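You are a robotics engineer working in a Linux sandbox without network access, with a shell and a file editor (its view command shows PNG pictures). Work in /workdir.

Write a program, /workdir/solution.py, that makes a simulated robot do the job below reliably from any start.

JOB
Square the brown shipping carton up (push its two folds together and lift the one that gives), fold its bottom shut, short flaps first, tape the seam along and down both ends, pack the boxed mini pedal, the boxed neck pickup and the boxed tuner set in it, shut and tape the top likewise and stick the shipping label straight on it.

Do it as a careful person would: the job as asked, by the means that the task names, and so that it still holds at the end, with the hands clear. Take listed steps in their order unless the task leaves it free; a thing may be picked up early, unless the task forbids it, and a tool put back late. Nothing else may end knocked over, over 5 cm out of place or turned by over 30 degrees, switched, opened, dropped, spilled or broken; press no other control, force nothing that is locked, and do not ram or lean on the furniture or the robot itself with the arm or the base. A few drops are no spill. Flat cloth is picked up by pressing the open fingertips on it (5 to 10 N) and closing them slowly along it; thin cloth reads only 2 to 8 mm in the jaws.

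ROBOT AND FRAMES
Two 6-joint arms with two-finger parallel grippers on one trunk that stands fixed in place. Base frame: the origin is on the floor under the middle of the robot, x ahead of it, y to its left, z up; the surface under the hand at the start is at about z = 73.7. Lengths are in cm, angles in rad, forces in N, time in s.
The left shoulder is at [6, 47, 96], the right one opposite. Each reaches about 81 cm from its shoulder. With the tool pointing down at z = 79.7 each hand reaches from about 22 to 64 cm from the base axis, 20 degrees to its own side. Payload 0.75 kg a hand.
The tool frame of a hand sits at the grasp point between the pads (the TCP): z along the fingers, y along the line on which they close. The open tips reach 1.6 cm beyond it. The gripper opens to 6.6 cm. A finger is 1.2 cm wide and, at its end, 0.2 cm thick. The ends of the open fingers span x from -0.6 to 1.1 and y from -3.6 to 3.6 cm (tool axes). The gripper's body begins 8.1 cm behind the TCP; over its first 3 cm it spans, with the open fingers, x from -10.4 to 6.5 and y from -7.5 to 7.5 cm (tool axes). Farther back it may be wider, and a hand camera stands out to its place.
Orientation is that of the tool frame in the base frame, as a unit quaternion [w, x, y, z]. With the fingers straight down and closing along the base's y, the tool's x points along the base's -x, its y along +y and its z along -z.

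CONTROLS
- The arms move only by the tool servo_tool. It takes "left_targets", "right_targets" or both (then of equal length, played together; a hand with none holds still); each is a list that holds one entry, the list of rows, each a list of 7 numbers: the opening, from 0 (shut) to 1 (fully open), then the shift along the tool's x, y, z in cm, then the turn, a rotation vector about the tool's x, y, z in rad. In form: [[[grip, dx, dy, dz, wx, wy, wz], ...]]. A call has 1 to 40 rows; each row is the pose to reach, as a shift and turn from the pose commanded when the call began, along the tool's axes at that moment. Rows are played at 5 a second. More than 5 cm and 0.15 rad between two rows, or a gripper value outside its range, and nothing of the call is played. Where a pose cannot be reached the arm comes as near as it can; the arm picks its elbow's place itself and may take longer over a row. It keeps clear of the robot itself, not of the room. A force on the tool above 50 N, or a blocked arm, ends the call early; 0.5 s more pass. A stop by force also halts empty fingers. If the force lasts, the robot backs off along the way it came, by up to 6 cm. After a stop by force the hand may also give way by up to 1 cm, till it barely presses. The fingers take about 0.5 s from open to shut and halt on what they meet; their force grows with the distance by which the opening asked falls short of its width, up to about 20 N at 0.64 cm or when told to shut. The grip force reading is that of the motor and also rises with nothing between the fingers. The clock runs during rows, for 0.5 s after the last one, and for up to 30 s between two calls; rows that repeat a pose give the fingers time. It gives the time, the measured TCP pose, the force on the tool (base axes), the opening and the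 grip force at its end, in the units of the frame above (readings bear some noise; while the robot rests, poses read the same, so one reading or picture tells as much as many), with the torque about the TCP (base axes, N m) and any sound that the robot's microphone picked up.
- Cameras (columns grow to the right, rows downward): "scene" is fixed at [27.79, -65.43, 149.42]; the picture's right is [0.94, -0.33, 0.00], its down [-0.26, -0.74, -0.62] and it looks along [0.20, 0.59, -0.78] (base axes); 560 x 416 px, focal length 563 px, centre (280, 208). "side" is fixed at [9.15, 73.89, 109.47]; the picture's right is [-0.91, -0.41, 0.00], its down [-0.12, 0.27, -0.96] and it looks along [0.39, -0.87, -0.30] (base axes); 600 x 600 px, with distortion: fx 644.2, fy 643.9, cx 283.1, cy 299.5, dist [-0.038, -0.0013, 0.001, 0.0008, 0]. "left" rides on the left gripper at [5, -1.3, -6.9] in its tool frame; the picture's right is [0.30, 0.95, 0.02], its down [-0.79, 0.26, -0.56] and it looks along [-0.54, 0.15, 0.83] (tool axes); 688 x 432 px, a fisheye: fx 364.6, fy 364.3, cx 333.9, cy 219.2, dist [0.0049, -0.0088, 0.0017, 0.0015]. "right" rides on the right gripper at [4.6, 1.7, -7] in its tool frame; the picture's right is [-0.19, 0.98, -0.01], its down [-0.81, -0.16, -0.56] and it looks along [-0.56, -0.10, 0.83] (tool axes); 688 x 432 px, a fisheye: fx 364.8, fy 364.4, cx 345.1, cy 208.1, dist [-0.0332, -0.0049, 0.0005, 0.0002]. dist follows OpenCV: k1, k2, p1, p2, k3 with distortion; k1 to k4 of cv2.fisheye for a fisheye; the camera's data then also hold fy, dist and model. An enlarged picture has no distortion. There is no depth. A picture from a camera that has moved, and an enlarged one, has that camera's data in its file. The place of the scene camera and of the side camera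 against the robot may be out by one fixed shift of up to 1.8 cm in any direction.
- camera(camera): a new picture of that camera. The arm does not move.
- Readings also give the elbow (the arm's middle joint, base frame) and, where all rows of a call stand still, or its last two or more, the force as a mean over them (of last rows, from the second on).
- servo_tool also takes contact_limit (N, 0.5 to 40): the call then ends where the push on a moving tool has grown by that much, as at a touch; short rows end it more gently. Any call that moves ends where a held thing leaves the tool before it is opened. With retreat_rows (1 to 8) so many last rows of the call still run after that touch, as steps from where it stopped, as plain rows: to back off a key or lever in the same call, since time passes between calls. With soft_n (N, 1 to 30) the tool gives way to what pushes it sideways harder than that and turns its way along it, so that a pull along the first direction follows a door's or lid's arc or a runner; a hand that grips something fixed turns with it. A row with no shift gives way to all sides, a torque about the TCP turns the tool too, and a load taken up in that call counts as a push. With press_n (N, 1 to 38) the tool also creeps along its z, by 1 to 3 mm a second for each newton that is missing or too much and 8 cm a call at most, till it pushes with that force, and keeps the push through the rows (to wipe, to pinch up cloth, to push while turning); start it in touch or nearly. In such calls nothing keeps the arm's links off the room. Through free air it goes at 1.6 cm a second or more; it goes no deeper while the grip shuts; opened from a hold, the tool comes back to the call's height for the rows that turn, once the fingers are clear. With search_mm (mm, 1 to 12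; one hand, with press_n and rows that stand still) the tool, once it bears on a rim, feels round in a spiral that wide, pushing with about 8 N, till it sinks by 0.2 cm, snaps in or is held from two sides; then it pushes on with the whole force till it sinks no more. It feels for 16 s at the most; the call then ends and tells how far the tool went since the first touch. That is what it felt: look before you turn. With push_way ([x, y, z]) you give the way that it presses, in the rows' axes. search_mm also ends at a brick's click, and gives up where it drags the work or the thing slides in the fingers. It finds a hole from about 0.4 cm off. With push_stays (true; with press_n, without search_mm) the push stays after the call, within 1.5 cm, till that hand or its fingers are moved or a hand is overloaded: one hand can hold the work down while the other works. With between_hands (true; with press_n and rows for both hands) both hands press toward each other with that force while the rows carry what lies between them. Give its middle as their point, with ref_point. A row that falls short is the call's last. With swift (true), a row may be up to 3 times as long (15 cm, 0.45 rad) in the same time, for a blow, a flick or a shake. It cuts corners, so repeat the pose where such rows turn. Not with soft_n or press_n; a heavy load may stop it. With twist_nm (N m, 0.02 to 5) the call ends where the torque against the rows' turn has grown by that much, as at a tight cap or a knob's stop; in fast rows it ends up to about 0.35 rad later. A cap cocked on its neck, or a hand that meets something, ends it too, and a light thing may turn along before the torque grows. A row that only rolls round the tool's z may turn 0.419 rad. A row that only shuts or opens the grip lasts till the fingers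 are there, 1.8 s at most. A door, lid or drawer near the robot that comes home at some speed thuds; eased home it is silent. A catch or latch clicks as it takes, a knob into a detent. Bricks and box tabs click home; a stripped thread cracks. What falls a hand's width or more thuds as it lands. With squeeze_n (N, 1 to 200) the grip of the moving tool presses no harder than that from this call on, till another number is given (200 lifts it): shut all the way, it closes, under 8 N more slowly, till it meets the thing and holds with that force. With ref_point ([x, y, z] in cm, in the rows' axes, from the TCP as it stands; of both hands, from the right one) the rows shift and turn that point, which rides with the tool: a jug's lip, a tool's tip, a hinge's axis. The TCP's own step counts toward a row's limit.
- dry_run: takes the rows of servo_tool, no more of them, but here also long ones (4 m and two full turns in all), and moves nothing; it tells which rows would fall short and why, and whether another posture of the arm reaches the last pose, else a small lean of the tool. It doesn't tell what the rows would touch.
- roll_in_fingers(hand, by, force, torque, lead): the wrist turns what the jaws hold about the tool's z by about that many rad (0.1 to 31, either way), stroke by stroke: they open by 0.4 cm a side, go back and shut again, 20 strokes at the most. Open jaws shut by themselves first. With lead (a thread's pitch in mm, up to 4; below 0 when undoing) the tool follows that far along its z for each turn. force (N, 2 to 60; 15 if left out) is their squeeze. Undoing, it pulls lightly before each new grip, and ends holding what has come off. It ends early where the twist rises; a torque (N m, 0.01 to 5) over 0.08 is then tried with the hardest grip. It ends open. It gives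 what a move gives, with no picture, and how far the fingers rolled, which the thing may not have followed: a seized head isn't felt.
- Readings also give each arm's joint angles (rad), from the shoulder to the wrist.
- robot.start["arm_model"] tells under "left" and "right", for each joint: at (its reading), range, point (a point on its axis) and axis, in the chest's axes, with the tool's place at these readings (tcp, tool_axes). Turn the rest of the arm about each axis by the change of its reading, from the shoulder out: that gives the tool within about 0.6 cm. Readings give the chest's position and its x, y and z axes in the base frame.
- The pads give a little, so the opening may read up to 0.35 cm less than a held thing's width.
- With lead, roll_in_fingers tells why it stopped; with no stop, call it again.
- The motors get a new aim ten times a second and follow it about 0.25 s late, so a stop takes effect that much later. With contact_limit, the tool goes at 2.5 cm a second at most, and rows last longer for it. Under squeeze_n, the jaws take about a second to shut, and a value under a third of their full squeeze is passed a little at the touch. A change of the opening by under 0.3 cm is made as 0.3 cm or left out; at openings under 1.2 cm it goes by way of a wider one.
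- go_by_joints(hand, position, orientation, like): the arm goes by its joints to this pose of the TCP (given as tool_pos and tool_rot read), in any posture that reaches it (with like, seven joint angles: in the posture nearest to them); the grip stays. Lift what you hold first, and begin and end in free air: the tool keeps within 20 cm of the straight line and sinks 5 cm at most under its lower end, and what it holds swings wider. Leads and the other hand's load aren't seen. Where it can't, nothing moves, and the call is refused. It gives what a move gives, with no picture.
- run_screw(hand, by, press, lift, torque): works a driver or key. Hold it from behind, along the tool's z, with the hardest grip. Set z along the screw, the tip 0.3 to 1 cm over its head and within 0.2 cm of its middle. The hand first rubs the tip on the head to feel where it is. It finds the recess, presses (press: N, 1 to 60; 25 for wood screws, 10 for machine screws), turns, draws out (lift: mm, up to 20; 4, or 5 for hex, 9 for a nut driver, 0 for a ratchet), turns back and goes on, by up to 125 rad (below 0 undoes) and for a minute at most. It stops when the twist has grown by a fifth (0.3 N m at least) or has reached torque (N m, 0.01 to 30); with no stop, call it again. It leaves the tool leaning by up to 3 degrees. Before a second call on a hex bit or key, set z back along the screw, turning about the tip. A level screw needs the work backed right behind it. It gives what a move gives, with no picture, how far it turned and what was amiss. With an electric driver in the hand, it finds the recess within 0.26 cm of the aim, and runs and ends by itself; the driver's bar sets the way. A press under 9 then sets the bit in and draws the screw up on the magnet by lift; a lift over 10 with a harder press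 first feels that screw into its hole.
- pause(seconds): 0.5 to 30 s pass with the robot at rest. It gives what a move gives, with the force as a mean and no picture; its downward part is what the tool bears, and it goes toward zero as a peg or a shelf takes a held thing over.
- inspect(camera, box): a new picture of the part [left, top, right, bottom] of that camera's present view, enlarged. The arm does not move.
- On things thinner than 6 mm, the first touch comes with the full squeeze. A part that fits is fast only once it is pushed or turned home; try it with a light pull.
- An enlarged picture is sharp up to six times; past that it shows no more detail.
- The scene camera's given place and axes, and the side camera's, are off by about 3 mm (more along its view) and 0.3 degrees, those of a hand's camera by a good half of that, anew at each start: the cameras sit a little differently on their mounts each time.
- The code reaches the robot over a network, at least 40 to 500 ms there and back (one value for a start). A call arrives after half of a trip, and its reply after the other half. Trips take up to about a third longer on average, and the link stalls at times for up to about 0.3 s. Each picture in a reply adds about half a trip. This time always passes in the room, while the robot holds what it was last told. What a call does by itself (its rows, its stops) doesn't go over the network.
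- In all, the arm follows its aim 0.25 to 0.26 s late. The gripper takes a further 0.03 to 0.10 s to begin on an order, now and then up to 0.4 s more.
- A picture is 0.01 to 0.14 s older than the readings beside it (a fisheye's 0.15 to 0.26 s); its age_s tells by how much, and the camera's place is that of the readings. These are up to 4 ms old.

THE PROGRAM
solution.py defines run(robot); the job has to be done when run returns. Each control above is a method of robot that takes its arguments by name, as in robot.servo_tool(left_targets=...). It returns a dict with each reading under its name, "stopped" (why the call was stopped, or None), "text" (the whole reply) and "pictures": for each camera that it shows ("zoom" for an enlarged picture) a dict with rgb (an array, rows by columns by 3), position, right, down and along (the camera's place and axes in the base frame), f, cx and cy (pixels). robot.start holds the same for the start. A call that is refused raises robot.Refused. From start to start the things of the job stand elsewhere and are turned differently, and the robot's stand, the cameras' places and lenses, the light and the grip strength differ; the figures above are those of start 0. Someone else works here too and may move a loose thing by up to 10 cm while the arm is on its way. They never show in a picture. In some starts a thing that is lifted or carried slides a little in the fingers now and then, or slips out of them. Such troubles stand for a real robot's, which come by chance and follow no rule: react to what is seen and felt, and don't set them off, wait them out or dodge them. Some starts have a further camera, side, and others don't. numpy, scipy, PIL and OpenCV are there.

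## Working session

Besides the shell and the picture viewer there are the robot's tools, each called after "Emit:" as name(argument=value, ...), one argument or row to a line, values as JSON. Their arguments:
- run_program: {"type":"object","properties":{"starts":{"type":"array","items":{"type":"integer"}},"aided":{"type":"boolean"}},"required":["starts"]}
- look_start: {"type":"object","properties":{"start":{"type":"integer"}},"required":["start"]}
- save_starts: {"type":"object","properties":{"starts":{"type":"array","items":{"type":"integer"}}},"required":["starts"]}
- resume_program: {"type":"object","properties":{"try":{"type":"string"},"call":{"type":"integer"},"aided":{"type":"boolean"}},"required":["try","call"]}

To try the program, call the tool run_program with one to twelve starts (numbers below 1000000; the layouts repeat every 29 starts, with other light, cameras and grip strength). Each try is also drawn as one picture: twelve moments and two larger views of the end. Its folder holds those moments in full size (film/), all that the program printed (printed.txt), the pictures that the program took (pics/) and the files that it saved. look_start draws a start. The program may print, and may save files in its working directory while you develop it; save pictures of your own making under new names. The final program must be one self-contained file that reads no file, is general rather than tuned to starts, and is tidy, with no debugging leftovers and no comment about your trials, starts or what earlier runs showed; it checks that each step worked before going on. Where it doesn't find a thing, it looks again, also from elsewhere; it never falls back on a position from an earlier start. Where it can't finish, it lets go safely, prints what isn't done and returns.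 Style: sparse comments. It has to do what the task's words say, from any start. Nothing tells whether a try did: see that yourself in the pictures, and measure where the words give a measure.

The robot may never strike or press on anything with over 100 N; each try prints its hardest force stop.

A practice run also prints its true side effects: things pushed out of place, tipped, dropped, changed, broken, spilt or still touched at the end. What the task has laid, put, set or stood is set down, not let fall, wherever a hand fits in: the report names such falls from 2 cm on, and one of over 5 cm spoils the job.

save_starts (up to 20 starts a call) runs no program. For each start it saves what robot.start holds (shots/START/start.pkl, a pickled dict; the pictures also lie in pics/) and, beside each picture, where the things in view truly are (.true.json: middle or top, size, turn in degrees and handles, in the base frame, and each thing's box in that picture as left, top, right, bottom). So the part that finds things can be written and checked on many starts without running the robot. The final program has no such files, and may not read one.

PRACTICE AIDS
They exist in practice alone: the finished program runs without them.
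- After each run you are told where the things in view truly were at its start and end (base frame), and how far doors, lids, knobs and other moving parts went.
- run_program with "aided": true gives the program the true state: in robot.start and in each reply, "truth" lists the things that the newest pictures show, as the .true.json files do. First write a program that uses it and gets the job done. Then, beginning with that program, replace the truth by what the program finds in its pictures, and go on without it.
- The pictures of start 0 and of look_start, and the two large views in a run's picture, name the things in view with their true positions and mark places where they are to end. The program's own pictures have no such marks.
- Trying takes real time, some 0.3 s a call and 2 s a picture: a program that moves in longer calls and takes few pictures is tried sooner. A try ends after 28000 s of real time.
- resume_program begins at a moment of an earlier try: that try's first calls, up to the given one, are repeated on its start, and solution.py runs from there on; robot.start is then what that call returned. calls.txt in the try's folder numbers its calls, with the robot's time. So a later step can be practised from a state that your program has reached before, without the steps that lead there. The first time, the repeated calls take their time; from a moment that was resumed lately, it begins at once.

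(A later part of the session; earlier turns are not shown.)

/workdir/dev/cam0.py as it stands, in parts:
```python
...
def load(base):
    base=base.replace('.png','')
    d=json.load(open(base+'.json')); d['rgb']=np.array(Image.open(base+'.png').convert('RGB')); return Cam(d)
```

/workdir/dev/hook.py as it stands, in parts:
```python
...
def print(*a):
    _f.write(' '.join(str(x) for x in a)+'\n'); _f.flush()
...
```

```bash
cd /workdir && cat src/c_view.py src/e_job.py
```

```text
# ---------------------------------------------------------------- pictures and calibration

class View:
    """One picture with the place and the lens of its camera."""

    def __init__(self, picture, arm):
        self.rgb, self.arm = picture["rgb"], arm
        u, _, vt = np.linalg.svd(np.array([picture["right"], picture["down"], picture["along"]], float).T)
        self.told = np.array(picture["position"], float), u @ vt
        self.focal = vec(picture["f"], picture.get("fy", picture["f"]))
        self.centre = vec(picture["cx"], picture["cy"]) - 0.5
        self.fisheye = np.array(picture["dist"], float) if picture.get("model") == "fisheye" else None
        if arm:
            self.reading = arm.reading.copy()

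    def place(self, scene_error):
        p, R = self.told
        error = scene_error
        if self.arm:
            told_p, told_R = self.arm.links(self.reading)[2:]
            true_p, true_R = self.arm.pose(self.reading + self.arm.offset)
            p, R, error = true_p + true_R @ told_R.T @ (p - told_p), true_R @ told_R.T @ R, self.arm.mount
        self.p, self.R = p + R @ error[:3], R @ rot(error[3:])

    def stretch(self, angle):
        k, a2 = self.fisheye, angle * angle
        return 1 + a2 * (k[0] + a2 * (k[1] + a2 * (k[2] + a2 * k[3])))

    def project(self, points):
        d = (points - self.p) @ self.R
        if self.fisheye is None:
            scale = 1 / np.maximum(d[..., 2], 1e-3)
        else:
            r = np.hypot(d[..., 0], d[..., 1]) + 1e-9
            angle = np.minimum(np.arctan2(r, d[..., 2]), 1.5)
            scale = angle * self.stretch(angle) / r
        return d[..., :2] * scale[..., None] * self.focal + self.centre

    def rays(self, pixels):
        xy = (pixels - self.centre) / self.focal
        r = norm(xy) + 1e-9
        angle = np.arctan(r)
        if self.fisheye is not None:
            for _ in range(10):
                angle = r / self.stretch(angle)
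        return np.concatenate([xy * (np.sin(angle) / r)[..., None], np.cos(angle)[..., None]], -1) @ self.R.T

    def shows(self, pixels):
        height, width = self.rgb.shape[:2]
        inside = (pixels > 3).all(-1) & (pixels < [width - 4, height - 4]).all(-1)
        return inside if self.fisheye is None else inside & (norm(pixels - self.centre) < 340)

    def sample(self, points, image=None):
        """The picture's values at a grid of points in the room, and which of them it shows."""
        pixels = self.project(points).astype(np.float32)
        return cv2.remap(self.rgb if image is None else image, pixels, None, cv2.INTER_LINEAR), self.shows(pixels)


def level_grid(xs, ys, z):
    x, y = np.meshgrid(xs, ys, indexing="ij")
    return np.stack([x, y, np.full_like(x, z)], -1)


def matched_rays(views, z):
    """Pairs of rays from different pictures to the same feature of the bench."""
    grid = level_grid(np.arange(18, 85, 0.1), np.arange(-70, 70, 0.1), z)
    sift, found = cv2.SIFT_create(1800, contrastThreshold=0.015), []
    for view in views:
        grey, shown = view.sample(grid, cv2.cvtColor(view.rgb, cv2.COLOR_RGB2GRAY))
        keys, codes = sift.detectAndCompute(grey, shown.astype(np.uint8))
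        places = grid[0, 0] + 0.1 * np.array([(k.pt[1], k.pt[0], 0) for k in keys]).reshape(-1, 3)
        found.append((places, codes, unit(places - view.p) @ view.R))
    pairs = []
    for i, (places_i, codes_i, rays_i) in enumerate(found):
        for j, (places_j, codes_j, rays_j) in enumerate(found[:i]):
            if min(len(places_i), len(places_j)) < 10 or norm(views[i].p - views[j].p) < 4:
                continue
            good = [a for a, b in cv2.BFMatcher().knnMatch(codes_i, codes_j, 2)
                    if a.distance < 0.72 * b.distance and norm(places_i[a.queryIdx] - places_j[a.trainIdx]) < 12]
            if len(good) > 5:
                pairs += [(i, j, rays_i[m.queryIdx], rays_j[m.trainIdx]) for m in good[::1 + len(good) // 80]]
    if len(pairs) < 200:
        raise Failed("the cameras could not be calibrated")
    return [np.array(column) for column in zip(*pairs)]


def calibrate(body, views, z):
    """Bundle adjustment: finds the arms' joint offsets and the cameras' true places."""
    first, second, rays_a, rays_b = matched_rays(views, z)
    arm_spread = [0.012, 0.008, 0.008, 0.05, 0.04, 0.04] + [0.8] * 3 + [0.12] * 3 + [0.002] * 3
    spread = np.r_[arm_spread * 2, [1.0] * 3, [0.004] * 3, ([0.04] * 3 + [0.002] * 3) * len(views)]

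    def cameras(x):
        for arm, e in zip(body.arms, x[:30].reshape(2, 15)):
            arm.q = arm.q + e[:6] - arm.offset
            arm.offset, arm.shift, arm.mount = e[:6], e[6:9], e[9:]
        body.scene_error = x[30:36]
        for view, e in zip(views, x[36:].reshape(-1, 6)):
            view.place(body.scene_error)
            if view.arm:
                view.p, view.R = view.p + e[:3], rot(e[3:]) @ view.R
        return np.array([v.p for v in views]), np.array([v.R for v in views])

    def misses(a, b, base):
        return (np.cross(a, b) * base).sum(1) / np.hypot(norm(np.cross(a, base)), norm(np.cross(b, base))) / 0.002

    def tool_errors():
        usual = [arm.solve(vec(40, 12 * arm.side, 85), DOWN) for arm in body.arms]
        return sum(arm.pose(q)[0] - arm.links(q - arm.offset)[2] for arm, q in zip(body.arms, usual)) / 0.2

    x, index = np.zeros(len(spread)), np.arange(len(first))[:, None]
    for turn in range(18):
        ps, Rs = cameras(x)
        anchor = tool_errors()
        chain, anchor_slope = np.eye(6 * len(views), len(x), 36), np.zeros((3, len(x)))
        chain[np.repeat([v.arm is None for v in views], 6)] = 0
        for k in range(36):
            moved_p, moved_R = cameras(x + 1e-5 * np.eye(len(x))[k])
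            chain[:, k] = np.c_[moved_p - ps, rotvec(moved_R @ Rs.transpose(0, 2, 1))].ravel() / 1e-5
            anchor_slope[:, k] = (tool_errors() - anchor) / 1e-5
        a, b = np.einsum("nij,nj->ni", Rs[first], rays_a), np.einsum("nij,nj->ni", Rs[second], rays_b)
        base = ps[first] - ps[second]
        miss, slope = misses(a, b, base), np.zeros((len(a), len(views), 6))
        for k, e in enumerate(1e-5 * np.eye(3)):
            shifted = misses(a, b, base + e) - miss
            slope[index, np.c_[first, second], k] = np.c_[shifted, -shifted]
            slope[index, np.c_[first, second], k + 3] = np.c_[misses(a + np.cross(e, a), b, base) - miss,
                                                              misses(a, b + np.cross(e, b), base) - miss]
        slope = slope.reshape(len(a), -1) @ chain / 1e-5
        weight = (1 + (miss / max(1.5, 30 * 0.7**turn))**2)**-2
        x = x - np.linalg.solve((slope.T * weight) @ slope + anchor_slope.T @ anchor_slope + np.diag(spread**-2.0),
                                slope.T @ (weight * miss) + anchor_slope.T @ anchor + x / spread**2)
    cameras(x)
    return np.mean(np.abs(miss) < 1.5)


# ---------------------------------------------------------------- the job

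LONG, SHORT, WALL, FLAP, BOARD = 24.0, 17.0, 10.1, 8.55, 0.36
END, SIDE = LONG / 2 + BOARD, SHORT / 2 + BOARD
BOXES = {"mini pedal": vec(10.8, 5.5, 4.2), "neck pickup": vec(10.0, 5.2, 3.6), "tuner set": vec(11.2, 5.0, 3.8)}
ROLLER, ROLLER_RADIUS, HANDLE = vec(14.1, -5, 0), 1.25, vec(-5.2, -1.75, -1.0)
HANGING = Rz(-PI / 2) @ Ry(PI / 2)
JAWS = 6.6


def outline(x0, x1, y0, y1, step=1.0):
    corners = np.array([(x0, y0, 0), (x1, y0, 0), (x1, y1, 0), (x0, y1, 0), (x0, y0, 0)], float)
    return np.concatenate([np.linspace(a, b, int(norm(b - a) / step) + 2) for a, b in zip(corners, corners[1:])])


def gap_to(frame, size, points):
    """The least distance, seen from above, between a box and some points."""
    return norm(np.maximum(np.abs(frame.local(points)[:, :2]) - size[:2] / 2, 0)).min()


class Job:
    SURVEY = [((28, 16, 110), 0, 0), ((40, 16, 106), -1.3, 0), ((46, 30, 104), -1.7, -0.05), ((38, 34, 94), -1.5, 0.7),
              ((30, 34, 108), -0.8, 0.15), ((26, 46, 108), 0, 0.1), ((36, 26, 104), 0.9, -0.1), ((42, 15, 100), 0, -0.1)]
    HOME = vec(40, -6)

    def __init__(self, robot):
        self.body = Body(robot)
        self.left, self.right = self.arms = self.body.arms
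        self.move, self.travel, self.look = self.body.move, self.body.travel, self.body.look
        self.table = 74.0
        self.boxes, self.carton, self.rim = {}, None, FLAP + WALL

    def spot(self, xy, yaw=0.0, height=0.0):
        return Frame(vec(*xy[:2], self.table + height), Rz(yaw))

    def both(self, goal):
        return {arm: goal(arm.side) for arm in self.arms}

    def survey(self):
        for arm in self.arms:
            self.body.jump(arm, arm.solve(arm.aim.p + UP, DOWN))
        views = []
        for p, azimuth, tilt in self.SURVEY:
            self.move(self.both(lambda s: Goal(vec(1, s, 1) * p, pointing(s * azimuth, tilt), 1.0)),
                      20.0, swing=True, hold=3)
            views += [self.look(arm) for arm in self.arms]
            if p[1] > 40:
                views.append(self.look("scene"))
        self.views = views
        return calibrate(self.body, views, self.table + 2)

    def feel_bench(self, goals):
        """Lowers the fingertips from their goals till they touch; gives the height that each arm reads there."""
        heights = {}
        for depth in np.arange(0, 2.0, 0.2):
            self.move({a: g._replace(p=g.p - depth * UP) for a, g in goals.items() if a not in heights}, 3.0)
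            heights.update({a: a.tip[2] - self.table for a in goals if a.lag[2] < -0.28})
            if len(heights) == len(goals):
                return heights
        raise Failed("the bench was not felt")

    # ------------------------------------------------------------ the three boxes

    def box_grasp(self, frame, size):
        """The most upright hold across a box that the left arm can reach."""
        leans = sorted(((t, s) for t in np.arange(0, 0.71, 0.1) for s in np.arange(-0.4, 0.41, 0.1)),
                       key=lambda lean: lean[0] + 3 * abs(lean[1]))
        outward = np.arctan2(*(frame.p - self.left.shoulder)[1::-1])
        azimuth = outward + wrap(frame.yaw - outward, PI)
        for tilt, sideways in leans:
            goal = tip_at(frame.at(0, 0, size[2] / 2 - 2.4), Rz(azimuth) @ Rx(sideways) @ pointing(0, tilt), 1.0)
            if self.left.shortfall(goal.p + 1.5 * unit(goal.p - self.left.shoulder), goal.R) < 0.05:
                return goal
        raise Failed("a box is out of reach")

    def take_box(self, name):
        """Lifts a box; gives its frame in the tool's axes."""
        arm, size = self.left, BOXES[name]
        for _ in range(4):
            frame = self.see_box(name)
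            goal = self.box_grasp(frame, size)
            self.travel({arm: goal._replace(p=goal.p + 5 * UP)}, self.table + 12)
            goal = goal._replace(p=goal.p + arm.lag * vec(1, 1, 0))
            self.move({arm: goal._replace(p=goal.p + 1.6 * UP)}, 6.0)
            if arm.lag[2] > -0.5 and self.move({arm: goal}, 6.0):
                self.move({arm: Goal(grip=0.0)}, hold=4, squeeze_n=10)
                held = arm.now
                arm.weight = 1.5
                self.move({arm: Goal(goal.p + 7 * UP)}, 8.0)
                if abs(arm.gap - size[1]) < 0.6:
                    middle = (frame.p - held.p) @ held.R * vec(1, 0, 1)
                    up = unit(UP @ held.R * vec(1, 0, 1))
                    return Frame(middle, np.c_[np.cross(Y, up), Y, up])
                self.move({arm: Goal(goal.p)}, 6.0)
            self.let_go(arm, 8)
        raise Failed(f"the {name} could not be picked up")

    def let_go(self, arm, rise, grip=1.0):
        arm.weight, arm.balance, arm.contact = 0.0, np.zeros(3), TIP
        self.move({arm: Goal(grip=grip, push=NO_PUSH)}, hold=2)
        self.move({arm: Goal(arm.aim.p + rise * UP)}, 10.0)

    @staticmethod
    def holding(frame, held, push=NO_PUSH):
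        """The goal that brings a held thing to a frame."""
        R = frame.R @ held.R.T
        return Goal(frame.p - R @ held.p, R, None, push)

    def clear_bench(self):
        """Moves aside the boxes that lie where the carton and the hands need room."""
        flat = self.carton
        swept = [self.spot(flat.p[:2] + u * (self.HOME - flat.p[:2]), (1 - u) * flat.yaw) for u in (0, 0.33, 0.66, 1)]
        needed = np.concatenate(
            [f.world(level_grid(np.linspace(-14, 14, 15), np.linspace(-29, 12, 15), 0).reshape(-1, 3)) for f in swept]
            + [f.world(outline(-2.5, 2.5, 12, 15.5)) for f in swept]
            + [[swept[-1].p + 17.5 * Rz(a)[:, 0] for a in np.arange(0, 2 * PI, 0.1)]])
        for name, size in BOXES.items():
            if gap_to(self.boxes[name], size, needed) > 1.0:
                continue
            others = [self.boxes[n].world(outline(-s[0] / 2, s[0] / 2, -s[1] / 2, s[1] / 2))
                      for n, s in BOXES.items() if n != name]
            taken = np.concatenate([needed, self.label.world(outline(-9, 10, -7.5, 7.5))] + others)
            held = self.take_box(name)
            place = self.parking_place(size, taken)
            self.travel({self.left: self.holding(place._replace(p=place.p + 2 * UP), held)}, self.table + 13)
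            self.move({self.left: self.holding(place, held)}, 4.0)
            self.let_go(self.left, 8)
            self.boxes[name] = place

    def parking_place(self, size, taken):
        places = [self.spot((x, y), yaw, size[2] / 2) for x in range(34, 50, 2) for y in range(14, 50, 2)
                  for yaw in (-PI / 2, -PI / 4, 0)]
        return min(places, key=lambda f: 30 * max(0, 2.5 - gap_to(f, size, taken)) + 0.1 * f.p[1]
                   + self.clutter(f, size))

    # ------------------------------------------------------------ squaring up

    def square_up(self):
        """Pushes the two folds together, lifts the right one, and bends the tube past square so that it stays."""
        for left_height, right_height in ((0.24, 0.96), (0.2, 1.1), (0.3, 0.85)):
            flat = self.see_flat()
            floor = dict.fromkeys(self.arms, 0.0)

            def poke(arm, y, z, force=(0, 0), tilt=0.3, frame=flat):
                return tip_at(frame.at(0, y, z + floor[arm]), frame.R @ Rx(-arm.side * tilt) @ DOWN, 0.0,
                              frame.R @ vec(0, *force), vec(0, -0.2 * arm.side, 1.6))

            def folds(angle, force, frame=flat, slack=0.0):
                lean = np.interp(angle, [55, 93], [0.3, 0.76])
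                y, z = -LONG / 2 - SHORT * np.cos(rad(angle)), right_height + SHORT * (np.sin(rad(angle)) - 0.035)
                way = unit(vec(LONG / 2 - y, -z))
                return {self.left: poke(self.left, LONG / 2 + slack, left_height, (-force * way[0], 0), lean, frame),
                        self.right: poke(self.right, y - slack, z, force * way, min(lean, 0.55), frame)}

            self.travel({self.left: poke(self.left, 13.2, 2), self.right: poke(self.right, -30.2, 2)}, self.table + 12)
            felt = self.feel_bench({self.left: poke(self.left, 13.2, 0.2), self.right: poke(self.right, -30.2, 0.2)})
            floor = {arm: height - 0.06 for arm, height in felt.items()}
            self.move(folds(2, 0, slack=1.2), 2.5)
            self.move(folds(2, 0, slack=0.4), 2.5)
            floor = {arm: height + np.clip(arm.lag[2], -0.2, 0.2) for arm, height in floor.items()}
            self.follow([folds(2, 0, slack=0.3), folds(2, 5), folds(9, 7)], 2.5)
            for force in (10, 13, 16, 19):
                self.move(folds(9, force), 2.5)
                print(force, T['left wall']['now'], felt.values(), [(a.tip[2]-self.table).round(2) for a in self.arms], norm(self.left.tip - self.right.tip))
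            self.follow([folds(20, 9), folds(35, 6)], 5.0)
            if abs(norm(self.left.tip - self.right.tip) - 39.3) < 1.0 and self.opened():
                break
            self.follow([folds(8, 5), folds(2, 4), folds(2, 0, slack=1.5)], 5.0)
        else:
            raise Failed("the carton would not open")
        home = self.spot(self.HOME - (0, 8))
        self.follow([folds(45, 6), folds(55, 6)] + [folds(angle, 6, home) for angle in (55, 68, 80, 93)], 6.0)

        def corner(angle, force):
            return poke(self.right, -LONG / 2 - SHORT * np.cos(rad(angle)), BOARD + SHORT * np.sin(rad(angle)),
                        (0, -force), 0.45, home)

        self.move({self.right: corner(96, 15)}, 4.0)
        self.move({self.left: [poke(self.left, y, z, tilt=0.76, frame=home) for y, z in ((12.7, 0.6), (15, 6), (32, 20))]}, 10.0)
        self.move({self.right: [corner(*step) for step in ((103, 14), (111, 12), (120, 10), (128, 9), (135, 9))]}, 6.0, hold=2)
        self.move({self.right: [corner(angle, 5) for angle in (125, 115, 105, 95, 87)]}, 6.0)
        self.move({self.right: [poke(self.right, y, z, tilt=0.55, frame=home) for y, z in ((-13.5, 19.5), (-20, 24))]}, 8.0)

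    def follow(self, steps, speed, **options):
        return self.move({arm: [step[arm] for step in steps] for arm in steps[0]}, speed, **options)

    # ------------------------------------------------------------ turning the carton

    def clasp(self, frame, roll, half, pitch, force=0.0):
        """Goals for two open hands that hold the carton between their fingertips."""
        return self.both(lambda s: tip_at(frame.at(0, s * half, 0), frame.R @ Ry(roll) @ pointing(-s * PI / 2, PI / 2 - pitch),
                                          1.0, -s * force * frame.R[:, 1]))

    def stand_up(self):
        """Stands the lying tube on its top flaps."""
        lying = self.see_carton("lying")
        grip, high = self.spot(lying.p, lying.yaw, 12.6), self.spot(self.HOME + (2, 0), 0, 22.5)
        end = self.spot(self.HOME + (12.6 - SIDE, 0), 0, FLAP + WALL / 2)
        self.travel(self.clasp(grip, PI / 2, END + 4, 0), self.table + 24)
        self.follow([self.clasp(grip, PI / 2, END + 0.3, 0), self.clasp(grip, PI / 2, END, 0, 6)], 5.0)
        self.follow([self.clasp(high, roll, END, 0, 6) for roll in (PI / 2, PI)], 10.0)
        self.follow([self.clasp(end._replace(p=end.p + 2 * UP), PI, END, -0.35, 6)], 8.0)
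        self.follow([self.clasp(end, PI, END, -0.35, 6), self.clasp(end, PI, END + 0.3, -0.35),
                     self.clasp(end, PI, END + 4, -0.35)], 4.0)

    def turn_over(self):
        """Turns the carton from its top flaps onto its taped bottom."""
        carton = self.see_carton("shut")
        grip, high = self.spot(carton.p, carton.yaw, 12.0), self.spot(self.HOME + (2, 0), 0, 20.5)
        end = self.spot(self.HOME + (2, 0), 0, self.rim + BOARD - 12.0)
        self.travel(self.clasp(grip, PI, SIDE + 4, -0.45), self.table + 26)
        self.follow([self.clasp(grip, PI, SIDE + 0.3, -0.45), self.clasp(grip, PI, SIDE, -0.45, 7)], 5.0)
        self.follow([self.clasp(high, roll, SIDE, pitch, 7)
                     for roll, pitch in ((PI, -0.3), (0.75 * PI, -0.15), (PI / 2, 0), (PI / 4, 0.15), (0, 0.3))], 10.0)
        self.follow([self.clasp(end._replace(p=end.p + 2 * UP), 0, SIDE, 0.6, 7)], 8.0)
        self.follow([self.clasp(end, 0, SIDE, 0.6, 7), self.clasp(end, 0, SIDE + 0.3, 0.6),
                     self.clasp(end._replace(p=end.p + 2 * UP), 0, SIDE + 4, 0.6)], 4.0)
        self.rim = BOARD + WALL

    def swivel(self, carton, target):
        """Pinches the upright long flap on the right and slides the carton to the target."""
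        def pinch(u, rise, grip):
            frame = self.spot(carton.p + u * (target.p - carton.p), carton.yaw + u * (target.yaw - carton.yaw))
            return Goal(frame.at(0, BOARD / 2 - SIDE, self.rim + rise), frame.R @ DOWN, grip, NO_PUSH)

        self.travel({self.right: pinch(0, 12.5, 0.8)}, self.table + self.rim + 13)
        self.move({self.right: pinch(0, 5.5, 0.8)}, 8.0)
        self.move({self.right: Goal(grip=0.0)}, hold=3, squeeze_n=200)
        self.move({self.right: [pinch(u, 5.7, 0.0) for u in np.linspace(0, 1, 13)]}, 8.0)
        self.let_go(self.right, 7.5, 0.6)

    # ------------------------------------------------------------ flaps

    def fold_short_flaps(self, carton, last):
        """Both hands bend the short flaps past level, since they spring back."""
        top = self.spot(carton.p, wrap(carton.yaw + PI / 2, PI), self.rim - 0.35)

        def bend(angle, radius=5.5, off=0.0):
            a = rad(angle)
            y, z = END - 0.15 - radius * np.sin(a) + 0.5 * np.cos(a) + off, radius * np.cos(a) + 0.55 * np.sin(a)
            return self.both(lambda s: tip_at(top.at(0, s * y, z), top.R @ pointing(-s * PI / 2, max(0.2, 1.2 - a / 2)), 0.5))

        self.travel(bend(0, off=4), top.p[2] + 13)
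        self.follow([bend(angle) for angle in np.linspace(0, last, 12)], 7.0, hold=2)
        self.follow([bend(angle) for angle in np.linspace(last, 50, 6)] + [bend(30, 14)], 12.0)

    def fold_long_flaps(self, carton):
        """Folds both long flaps down and leaves the left hand on them, one finger either side of the seam."""
        top = self.spot(carton.p, carton.yaw, self.rim + BOARD)
        straddle = top.R @ pointing(-0.45, 0.6)

        def bend(angle, off=0.0, force=0.0):
            a = rad(angle)
            y, z = SIDE - 0.2 - 6 * np.sin(a) + 0.7 * np.cos(a) + off, 6 * np.cos(a) + 0.4 * np.sin(a)
            lean = top.R @ Rx(-np.interp(angle, [0, 90], [0.7, -0.12])) @ top.R.T
            return {self.left: tip_at(top.at(-3, y, z), lean @ straddle, 0.0, -force * UP),
                    self.right: tip_at(top.at(1, -y, z), top.R @ pointing(PI / 2, 1.15), 0.5, -force * UP)}

        self.travel(bend(0, 4), top.p[2] + 12)
        self.follow([bend(angle) for angle in range(0, 91, 15)] + [bend(90, force=4)], 6.0)
        self.check_flaps()
        self.move({self.left: [tip_at(top.at(-3, 2.7 * (1 - u), 0.35 + 0.4 * u), self.left.aim.R, u, -4 * UP)
                               for u in (0.25, 0.5, 0.75, 1.0)]}, 3.0)
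        self.move({self.left: tip_at(top.at(-3, 0, 0.35), straddle, 1.0, -12 * UP)}, 3.0)
        self.move({self.right: [Goal(self.right.aim.p + top.R @ vec(0, -d, d), push=NO_PUSH) for d in (2, 14)]})
```

```bash
cd /workdir && cat dev/hook.py dev/e.py mk.py out.sh tail.sh dev/env.py dev/mont.py
```

```text
import pickle, zlib, time, builtins, traceback
np.set_printoptions(precision=2,suppress=True,linewidth=200)
_f=open('out.txt','w')
def print(*a):
    _f.write(' '.join(str(x) for x in a)+'\n'); _f.flush()
T={}; MARKS={}
class Cnt:
    def __init__(s,r,n): s._r=r; s.n=n; s.Refused=r.Refused; s.start=r.start; s.last=r.start; s.see(r.start)
    def see(s,r):
        for t in r.get('truth',[]): T[t['name'].replace('brown shipping carton ','')]=t
    def __getattr__(s,k):
        f=getattr(s._r,k)
        def g(**kw):
            s.n+=1
            try: r=f(**kw)
            except s.Refused as e: print('  REFUSED',k,str(e)[:200]); raise
            s.see(r)
            if 'clock' in r and 'left_tool_pos' in r:
                s.last=r
                extra=[l[:170] for l in r['text'].split('\n') if not l.startswith(('left_','right_','clock','chest','left joints','right joints','stops so far','stopped','heard: rip'))]
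                if extra: print('  !',s.n,extra)
                if r['stopped']: print('  STOP',s.n,r['stopped'][:110])
            return r
        return g
_between=Arm.between; _clip=[0]
def between(s,a,b,u,swing):
    if u==1:
        d=s.shortfall(b.p,b.R,s.bend)
        if d>.3 and _clip[0]!=ROB.n: _clip[0]=ROB.n; print('  CLIP',ROB.n,s.name,round(d,1),s.solve(b.p,b.R,s.bend))
    return _between(s,a,b,u,swing)
Arm.between=between
class _P(pickle.Pickler):
    def persistent_id(s,o):
        if o is ROB: return 'ROB'
        if isinstance(o,type) and globals().get(o.__name__) is o and o.__module__==Arm.__module__: return o.__name__
class _U(pickle.Unpickler):
    def persistent_load(s,k): return globals().get(k)
def dumps(o):
    import io; f=io.BytesIO(); _P(f).dump(o); return zlib.compress(f.getvalue(),1)
def loads(b):
    import io; return _U(io.BytesIO(zlib.decompress(b))).load()
def mark(job,tag=''):
    MARKS[ROB.n]=dumps((job,T)); pickle.dump(MARKS,open('cl.pkl','wb')); print('== mark',tag,ROB.n,'t',ROB.last.get('clock'))
def begin(robot):
    global ROB
    ROB=Cnt(robot,RES['n'] if RES else 0)
    if RES:
        job,t=loads(bytes.fromhex(RES['s'])); T.update({**t,**T}); return job
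def ctruth(tag=''):
    c=T.get('brown shipping carton',{})
    print(tag,'carton',c.get('centre'),c.get('yaw'),c.get('tilt'),' '.join(''.join(w[0] for w in n.split())+'=%g'%round(t['now']) for n,t in sorted(T.items()) if abs(t.get('now',0))>1.9 and n not in('back wall','right wall')))
def ef(b): return ' '.join(f"{a.name[0]} lag={a.lag.round(1)} F={a.force.round()}" for a in b.arms)
def t_table(): return T['brown shipping carton']['foot_top_z'][0] if 'boxed mini pedal' not in T else T['boxed mini pedal']['foot_top_z'][0]
def t_flat(z):
    c=T['brown shipping carton']; return Frame(vec(*c['centre'][:2],z),Rz(rad(c['yaw']+90)))
def t_stand(z):
    f,k,l,r=[vec(*T[n]['centre']) for n in('brown shipping carton','back wall','left wall','right wall')]
    return Frame(vec(*((f+k)/2)[:2],z),Rz(np.arctan2(*(r-l)[1::-1])))
def t_gun(ref):
    g=T['red tape gun']; c=vec(*g['centre']); u=unit(vec(-9.35,-1.8,0)); w=unit(vec(*g['handles'][0])-c)
    R=rot(np.arange(0,6.283,.003)[:,None]*w)@rot(unit(np.cross(u,w)+1e-9)*np.arccos(np.clip(u@w,-1,1)))
    e=(np.degrees(np.arccos(np.clip(R[:,2,2],-1,1)))-g['tilt'])**2+wrap(np.degrees(np.arctan2(R[:,1,0],R[:,0,0]))-g['yaw'],360)**2*(1-R[:,2,0]**2)+.002*np.degrees(norm(rotvec(R.transpose(0,2,1)@ref)))**2
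    return Frame(c,R[e.argmin()])
DATA=[]
def record(j,kind,views):
    pickle.dump(dumps(dict(kind=kind,views=views,T=T,table=j.table,rim=j.rim,n=ROB.n)),open('d_%03d_%s.pkl'%(ROB.n,kind),'wb'))
def t_box(n,z):
    t=T['boxed '+n]; return Frame(vec(*t['centre']),Rz(rad(t['yaw'])))
def d_first(j):
    j.table=z=t_table(); j.carton=t_flat(z); j.boxes={n:t_box(n,z) for n in BOXES}
    t=T['shipping label']; j.label=Frame(vec(*t['centre']),Rz(rad(t['yaw']+90))); j.gun=t_gun(np.eye(3)); record(j,'survey',j.views); j.views=None
def d_box(j,n):
    f=j.boxes[n]; az=np.arctan2(*(f.p-j.left.shoulder)[1::-1])
    j.travel({j.left:gaze(f.p,az,.3+max(0,norm(f.p-j.left.shoulder)-60)*.04,24)},j.table+14); j.move({j.left:Goal()},hold=1); record(j,'box',[j.look(j.left)])
    j.boxes[n]=t_box(n,j.table); return j.boxes[n]
def d_flat(j):
    c=j.carton; j.travel(j.both(lambda s:gaze(c.at(0,-8.5+10*s,0),-s*1.2,.45,32)),j.table+14); j.move({j.left:Goal()},hold=1); record(j,'flat',[j.look(a) for a in j.arms])
    j.carton=t_flat(j.table); return j.carton
def d_carton(j,kind):
    h=9 if kind=='lying' else j.rim-3
    j.travel(j.both(lambda s:gaze(vec(*j.HOME,j.table+h),-s*1.1,.7,40)),j.table+h+14); j.move({j.left:Goal()},hold=1); record(j,kind,[j.look(a) for a in (*j.arms,'scene')])
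    j.carton=t_flat(j.table) if kind=='lying' else t_stand(j.table); ctruth(kind); return j.carton
Job.see_box=d_box; Job.see_flat=d_flat; Job.see_carton=d_carton
Job.clutter=lambda j,f,s: max(0,f.p[1]-27)*.3
Job.opened=lambda j: (print('opened?',T['left wall']['now'],norm(j.left.tip-j.right.tip)),T['left wall']['now']>15)[1]
Job.check_flaps=lambda j: (ctruth('long'),print(ef(j.body)))
def trace(j):
    f=Body.play
    def play(s,*a,**k):
        r=f(s,*a,**k); c=T['brown shipping carton']
        if TR[0]: print(ROB.n,c['centre'],c['yaw'],c['tilt'],' '.join(''.join(w[0] for w in n.split())+'=%g'%round(t['now']) for n,t in sorted(T.items()) if abs(t.get('now',0))>4 and n not in('back wall','right wall')),*[a.lag.round(1) for a in s.arms])
        return r
    Body.play=play
TR=[1]
def run(robot):
  try:
    begin(robot); j=Job(ROB); print('cal',j.survey()); d_first(j); mark(j,'survey')
    last={40.6:120,42.6:130,32.7:140}.get(j.carton.p[0],160); print('last',last)
    j.clear_bench(); mark(j,'clear'); trace(j)
    TR[0]=j.carton.p[0]==40.6; j.square_up(); mark(j,'square'); assert T['left wall']['now']>70
    j.stand_up(); mark(j,'stand')
    j.fold_short_flaps(j.see_carton('open'),last); mark(j,'short')
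    j.swivel(j.see_carton('half'),j.spot(j.HOME)); mark(j,'swivel')
    j.fold_long_flaps(j.see_carton('half')); mark(j,'long')
  except Exception: print(traceback.format_exc()[-600:])
import sys,pickle,glob,os
res=None
src=''.join(open(f).read() for f in sorted(glob.glob('src/*.py')))
if sys.argv[1:]==['final']: open('solution.py','w').write(src.rstrip()+'\n'); sys.exit()
if len(sys.argv)>2:
    a=sys.argv[1]; d=glob.glob('runs/%03d_*'%int(a) if a.isdigit() else 'runs/'+a)[0]; n=int(sys.argv[2])
    cl=pickle.load(open(d+'/cl.pkl','rb')); res={'n':n,'s':cl[n].hex()}
open('solution.py','w').write('RES=%r\n'%res+src+open('dev/hook.py').read()+open('dev/e.py').read())
#!/bin/bash
D=$(ls -d runs/* | tail -1); cut -c1-${1:-200} $D/out.txt
#!/bin/bash
# usage: tail.sh n cols height
D=$(ls -d runs/* | tail -1); python3 dev/mont.py $2 $3 $(ls $D/pics/*.png | tail -$1)
import glob,sys,os,json
RES=None; ROB=object()
for _n in sorted(glob.glob('src/*.py')): exec(compile(open(_n).read(),_n,'exec'))
exec(open('dev/hook.py').read().replace("_f=open('out.txt','w')\ndef print","def _print").replace('Arm.between=between',''))
import sys
from PIL import Image
def mont(files,out='m.png',cols=3,h=None):
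    ims=[Image.open(f).convert('RGB') for f in files]
    if h: ims=[i.resize((int(i.width*h/i.height),h),Image.LANCZOS) for i in ims]
    w=max(i.width for i in ims); hh=max(i.height for i in ims)
    cols=min(cols,len(ims))
    W=Image.new('RGB',(w*cols,hh*((len(ims)+cols-1)//cols)))
    from PIL import ImageDraw
    d=ImageDraw.Draw(W)
    for k,m in enumerate(ims):
        W.paste(m,(w*(k%cols),hh*(k//cols))); d.text((w*(k%cols)+3,hh*(k//cols)+3),'/'.join(files[k].split('/')[-3:]).replace('pics/',''),fill=(255,255,0))
    W.save(out)
if __name__=='__main__':
    mont(sys.argv[3:],cols=int(sys.argv[1]),h=int(sys.argv[2]) or None)
```

```bash
cd /workdir && ls runs | tail -8; cut -c1-200 runs/040_start0/out.txt; ls runs/040_start0 runs/040_start0/film; nproc; free -g
```

```text
038_start18
038_start3
038_start7
039_start0
039_start16
039_start2
040_start0
040_start2
cal 0.7879464285714286
== mark survey 27 t 27.2
last 120
== mark clear 27 t 27.2
28 [40.6, -9.1, 73.9] -88.0 0  [ 0.1  0.1 -0.1] [ 0.1 -0.1 -0. ]
29 [40.6, -9.1, 73.9] -88.0 0  [ 0.1  0.1 -0.1] [ 0.1 -0.1  0. ]
32 [40.6, -9.1, 73.9] -88.0 0  [-0.1 -0.1 -0.1] [-0.1 -0.1 -0.2]
33 [40.6, -9.1, 73.9] -88.0 0  [ 0.1 -0.3  0.1] [ 0.1 -0.2 -0.1]
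34 [40.6, -9.1, 73.9] -88.0 0  [ 0.1 -0.3 -0.1] [ 0.  -0.1 -0.2]
35 [40.6, -9.1, 73.9] -88.0 0  [ 0.1 -0.3 -0.3] [ 0.  -0.1 -0.4]
36 [40.6, -9.1, 73.9] -88.0 0  [ 0.  -0.3 -0.5] [ 0.  -0.1 -0.4]
37 [40.6, -9.1, 73.9] -88.0 0  [ 0.1 -0.3  0.1] [ 0.1 -0.2  0.1]
38 [40.6, -9.1, 73.9] -88.0 0  [-0.  -0.  -0.1] [0.2 0.  0.1]
39 [40.6, -8.9, 74.4] -89.0 3  [-0.   0.1 -0.3] [0.2 0.2 0.3]
40 [40.6, -8.8, 74.4] -89.0 2  [ 0.  -0.  -0.2] [0.1 0.1 0.2]
10 2.6 dict_values([np.float64(0.14277471658469665), np.float64(0.04989755881744884)]) [np.float64(0.3), np.float64(2.96)] 41.35095260679603
41 [40.6, -8.9, 73.9] -88.0 0 lw=9 [ 0.   0.  -0.2] [0.1 0.  0.1]
13 8.9 dict_values([np.float64(0.14277471658469665), np.float64(0.04989755881744884)]) [np.float64(0.28), np.float64(3.06)] 41.28177944247472
42 [40.6, -8.9, 73.9] -88.0 0 lw=9 [-0.   0.1 -0.2] [0.1 0.1 0.1]
16 8.9 dict_values([np.float64(0.14277471658469665), np.float64(0.04989755881744884)]) [np.float64(0.28), np.float64(3.03)] 41.344736548242004
43 [40.6, -8.9, 73.9] -88.0 0 lw=9 [ 0.   0.  -0.2] [ 0.   0.1 -0.1]
19 9.4 dict_values([np.float64(0.14277471658469665), np.float64(0.04989755881744884)]) [np.float64(0.28), np.float64(3.18)] 41.36363012477279
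44 [40.6, -9.1, 73.9] -88.0 0 lw=35 [ 0.1  0.1 -0.2] [ 0.   0.1 -0.1]
opened? 35.3 39.607665652319405
45 [39.9, -15.7, 74.1] -91.0 1 lw=101 [ 0.1  0.3 -0.3] [ 0.2 -0.3  0.2]
46 [39.6, -19.2, 73.9] -90.0 0 lw=113 [ 0.8  0.8 -0.4] [0.4 0.3 1.2]
47 [39.6, -19.2, 73.9] -90.0 0 lw=114 [0.  0.  0.1] [0.4 0.3 1.2]
48 [40.3, -14.0, 73.9] -91.0 0 lw=135 [0.1 0.  0.1] [-0.3  0.1 -0.1]
49 [39.9, -15.8, 73.9] -91.0 0 lw=94 [0.1 0.  0.1] [ 0.2 -0.1 -0. ]
50 [39.9, -15.7, 73.9] -91.0 0 lw=80 [0.1 0.  0.1] [0.  0.  0.1]
== mark square 50 t 74.7
51 [39.9, -15.7, 73.9] -91.0 0 lw=79 [0.2 0.  0.1] [0.  0.  0.1]
52 [39.9, -15.7, 73.9] -91.0 0 lw=79 [-0.   0.  -0.1] [-0.   0.1 -0. ]
53 [39.9, -15.7, 73.9] -91.0 0 lw=79 [-0.   0.  -0.1] [-0.1  0.1 -0.1]
lying carton [39.9, -15.7, 73.9] -91.0 0 lw=79
57 [39.9, -15.7, 73.9] -91.0 0 lw=79 [ 0.1 -0.  -0.1] [ 0.2  0.  -0.1]
58 [40.1, -15.4, 73.9] -92.0 0 lw=90 [-0.3 -0.2 -0.1] [-0.   0.1 -0.1]
59 [29.3, -5.7, 95.5] -89.0 89 lw=88 [ 0.2 -0.   0.2] [-0.3  0.  -0.1]
60 [27.8, -6.1, 87.4] -65.0 90 lw=66 [ 0.7  0.7 -0.2] [ 0.5 -0.7 -0.3]
61 [24.6, -7.5, 87.4] -54.0 90 lw=68 [ 0.1 -0.   0.2] [ 0.1 -0.1  0.1]
== mark stand 61 t 96.0
62 [24.6, -7.5, 87.4] -54.0 90 lw=68 [-0.1  0.1  0. ] [ 0.1 -0.1  0. ]
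63 [24.6, -7.5, 87.4] -54.0 90 lw=68 [-0.   0.1  0. ] [-0.1 -0.   0. ]
64 [24.6, -7.5, 87.4] -54.0 90 lw=68 [-0.1  0.   0. ] [-0.1 -0.   0. ]
open carton [24.6, -7.5, 87.4] -54.0 90 lw=68
68 [24.6, -7.5, 87.4] -54.0 90 lw=68 [0.  0.1 0.2] [ 0.1 -0.1 -0.3]
69 [36.1, -10.6, 87.4] 15.0 90 lw=48 [ 0.5 -0.2  0.2] [-2.1  1.7 -0.2]
70 [39.3, -9.1, 87.4] 12.0 90 lw=65 [-0.   0.1  0.1] [ 0.  -0.1  0.2]
== mark short 70 t 119.3
71 [39.3, -9.1, 87.4] 12.0 90 lw=65 [0.  0.  0.1] [-0.2  0.2 -0. ]
72 [39.3, -9.1, 87.4] 12.0 90 lw=65 [0.  0.  0.1] [-0.2  0.2 -0. ]
half carton [39.3, -9.1, 87.4] 12.0 90 lw=65
  CLIP 75 right 0.9 [0.8  0.82 0.31 0.   2.01 0.59]
76 [39.3, -9.1, 87.4] 12.0 90 lw=65 [0.  0.  0.1] [ 0.1 -0.3 -0.2]
77 [39.3, -9.1, 87.4] 12.0 90 lw=65 [0.  0.  0.1] [-0.  -0.   0.1]
78 [39.4, -9.6, 87.4] 11.0 90 lw=66 [0.  0.  0.1] [-0.  -0.   0.2]
79 [36.3, -14.6, 87.5] 0.0 91 lw=69 [0.  0.  0.1] [ 0.1 -0.1  0.2]
80 [36.3, -14.6, 87.4] 0.0 90 lw=69 [0.  0.  0.1] [ 0.  -0.   0.1]
81 [36.3, -14.6, 87.4] 0.0 90 lw=69 [0.  0.  0.1] [-0.   0.1  0. ]
== mark swivel 81 t 137.1
82 [36.3, -14.6, 87.4] 0.0 90 lw=69 [0.  0.  0.1] [ 0.1 -0.  -0.1]
83 [36.3, -14.6, 87.4] 0.0 90 lw=69 [0.  0.  0.1] [ 0.1 -0.  -0.1]
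half carton [36.3, -14.6, 87.4] 0.0 90 lw=69
87 [36.3, -14.6, 87.4] 0.0 90 lw=69 [-0.1  0.1  0. ] [-0.1 -0.   0. ]
  CLIP 87 left 3.3 [-0.96  0.09  2.04 -3.13  0.07  2.41]
90 [31.0, -15.1, 87.4] 40.0 90 lw=17 [ 0.1 -0.3  0.5] [-0.4  0.3  0.4]
long carton [31.0, -15.1, 87.4] 40.0 90 lw=17
l lag=[ 0.1 -0.3  0.5] F=[-7. 14. -2.] r lag=[-0.4  0.3  0.4] F=[3. 0. 4.]
91 [30.3, -19.6, 87.4] 52.0 90 lw=7 [-0.2 -0.5  0.8] [-0.4  0.3  0.5]
92 [30.3, -19.7, 87.4] 52.0 90 lw=8 [-0.1 -0.4  0.9] [-0.4  0.3  0.5]
93 [31.2, -28.0, 87.4] -3.0 90 lw=48 [ 0.4 -0.4  1.3] [ 0.1 -0.1 -0. ]
== mark long 93 t 175.5
runs/040_start0:
calls.txt
cl.pkl
d_027_survey.pkl
d_031_flat.pkl
d_056_lying.pkl
d_067_open.pkl
d_075_half.pkl
d_086_half.pkl
film
film.png
out.txt
pics
printed.txt
solution.py

runs/040_start0/film:
00_0s.png
01_20s.png
02_27s.png
03_50s.png
04_62s.png
05_80s.png
06_87s.png
07_105s.png
08_123s.png
09_140s.png
10_156s.png
11_176s.png
2
               total        used        free      shared  buff/cache   available
Mem:               3           0           3           0           0           3
Swap:              0           0           0
```

View /workdir/start0/pics/000_scene.png

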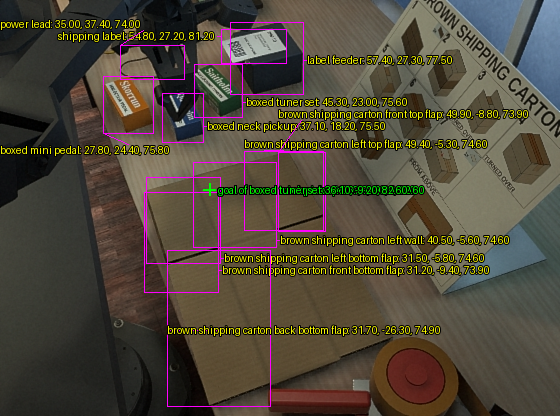

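View /workdir/runs/040_start0/film.png

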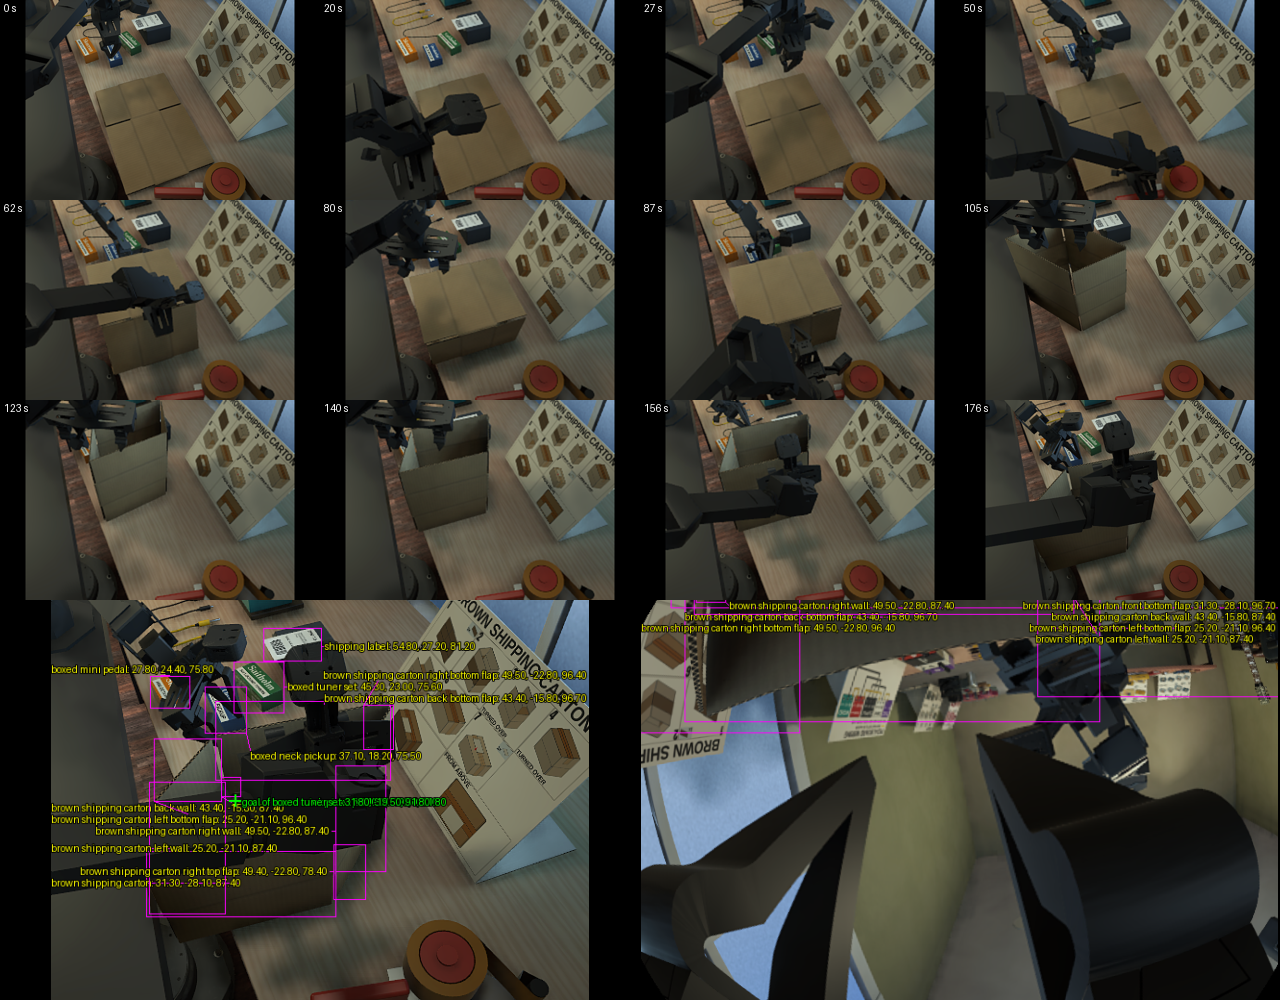

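```bash
cd /workdir && cut -c1-200 runs/040_start2/out.txt; python3 - <<'E'
import pickle
d=pickle.load(open('shots/0/start.pkl','rb'))
import json
for t in json.load(open([f for f in __import__('glob').glob('shots/0/pics/*scene*.true.json')][0])):
    if 'carton' in t['name']: print(t)
E
```

```text
cal 0.7515779981965734
== mark survey 27 t 25.0
last 130
== mark clear 27 t 25.0
10 2.0 dict_values([np.float64(0.1365176245830071), np.float64(0.006504695622766121)]) [np.float64(0.38), np.float64(2.84)] 41.273109973970634
13 2.0 dict_values([np.float64(0.1365176245830071), np.float64(0.006504695622766121)]) [np.float64(0.38), np.float64(2.84)] 41.2334004010315
16 2.0 dict_values([np.float64(0.1365176245830071), np.float64(0.006504695622766121)]) [np.float64(0.34), np.float64(2.87)] 41.261358624854424
  STOP 43 stopped in row 1 (left hand): the arm was blocked; the commanded pose is now the measured one
19 2.0 dict_values([np.float64(0.1365176245830071), np.float64(0.006504695622766121)]) [np.float64(0.37), np.float64(2.9)] 41.35042496805846
10 2.0 dict_values([np.float64(0.5098032968180348), np.float64(-0.07313424754111963)]) [np.float64(1.24), np.float64(2.95)] 36.85530778940841
13 2.0 dict_values([np.float64(0.5098032968180348), np.float64(-0.07313424754111963)]) [np.float64(1.31), np.float64(2.97)] 35.531926605123196
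16 2.0 dict_values([np.float64(0.5098032968180348), np.float64(-0.07313424754111963)]) [np.float64(1.24), np.float64(2.99)] 34.4054006709313
19 2.0 dict_values([np.float64(0.5098032968180348), np.float64(-0.07313424754111963)]) [np.float64(1.31), np.float64(3.06)] 33.06492816521876
  CLIP 67 left 0.8 [-1.01  0.99  0.31 -0.02  1.74  0.18]
10 2.0 dict_values([np.float64(0.324269066456651), np.float64(0.011010200057697261)]) [np.float64(0.56), np.float64(2.6)] 41.23697952416997
13 2.0 dict_values([np.float64(0.324269066456651), np.float64(0.011010200057697261)]) [np.float64(0.49), np.float64(2.69)] 41.23614864251357
16 2.0 dict_values([np.float64(0.324269066456651), np.float64(0.011010200057697261)]) [np.float64(0.54), np.float64(2.69)] 41.16041864759121
19 2.0 dict_values([np.float64(0.324269066456651), np.float64(0.011010200057697261)]) [np.float64(0.53), np.float64(2.69)] 41.18772516857374
Traceback (most recent call last):
  File "solution.py", line 816, in run
    TR[0]=j.carton.p[0]==40.6; j.square_up(); mark(j,'square'); assert T['left wall']['now']>70
                               ~~~~~~~~~~~^^
  File "solution.py", line 619, in square_up
    raise Failed("the carton would not open")
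<run_path>.Failed: the carton would not open
Traceback (most recent call last):
  File "<stdin>", line 5, in <module>
TypeError: string indices must be integers, not 'str'
```

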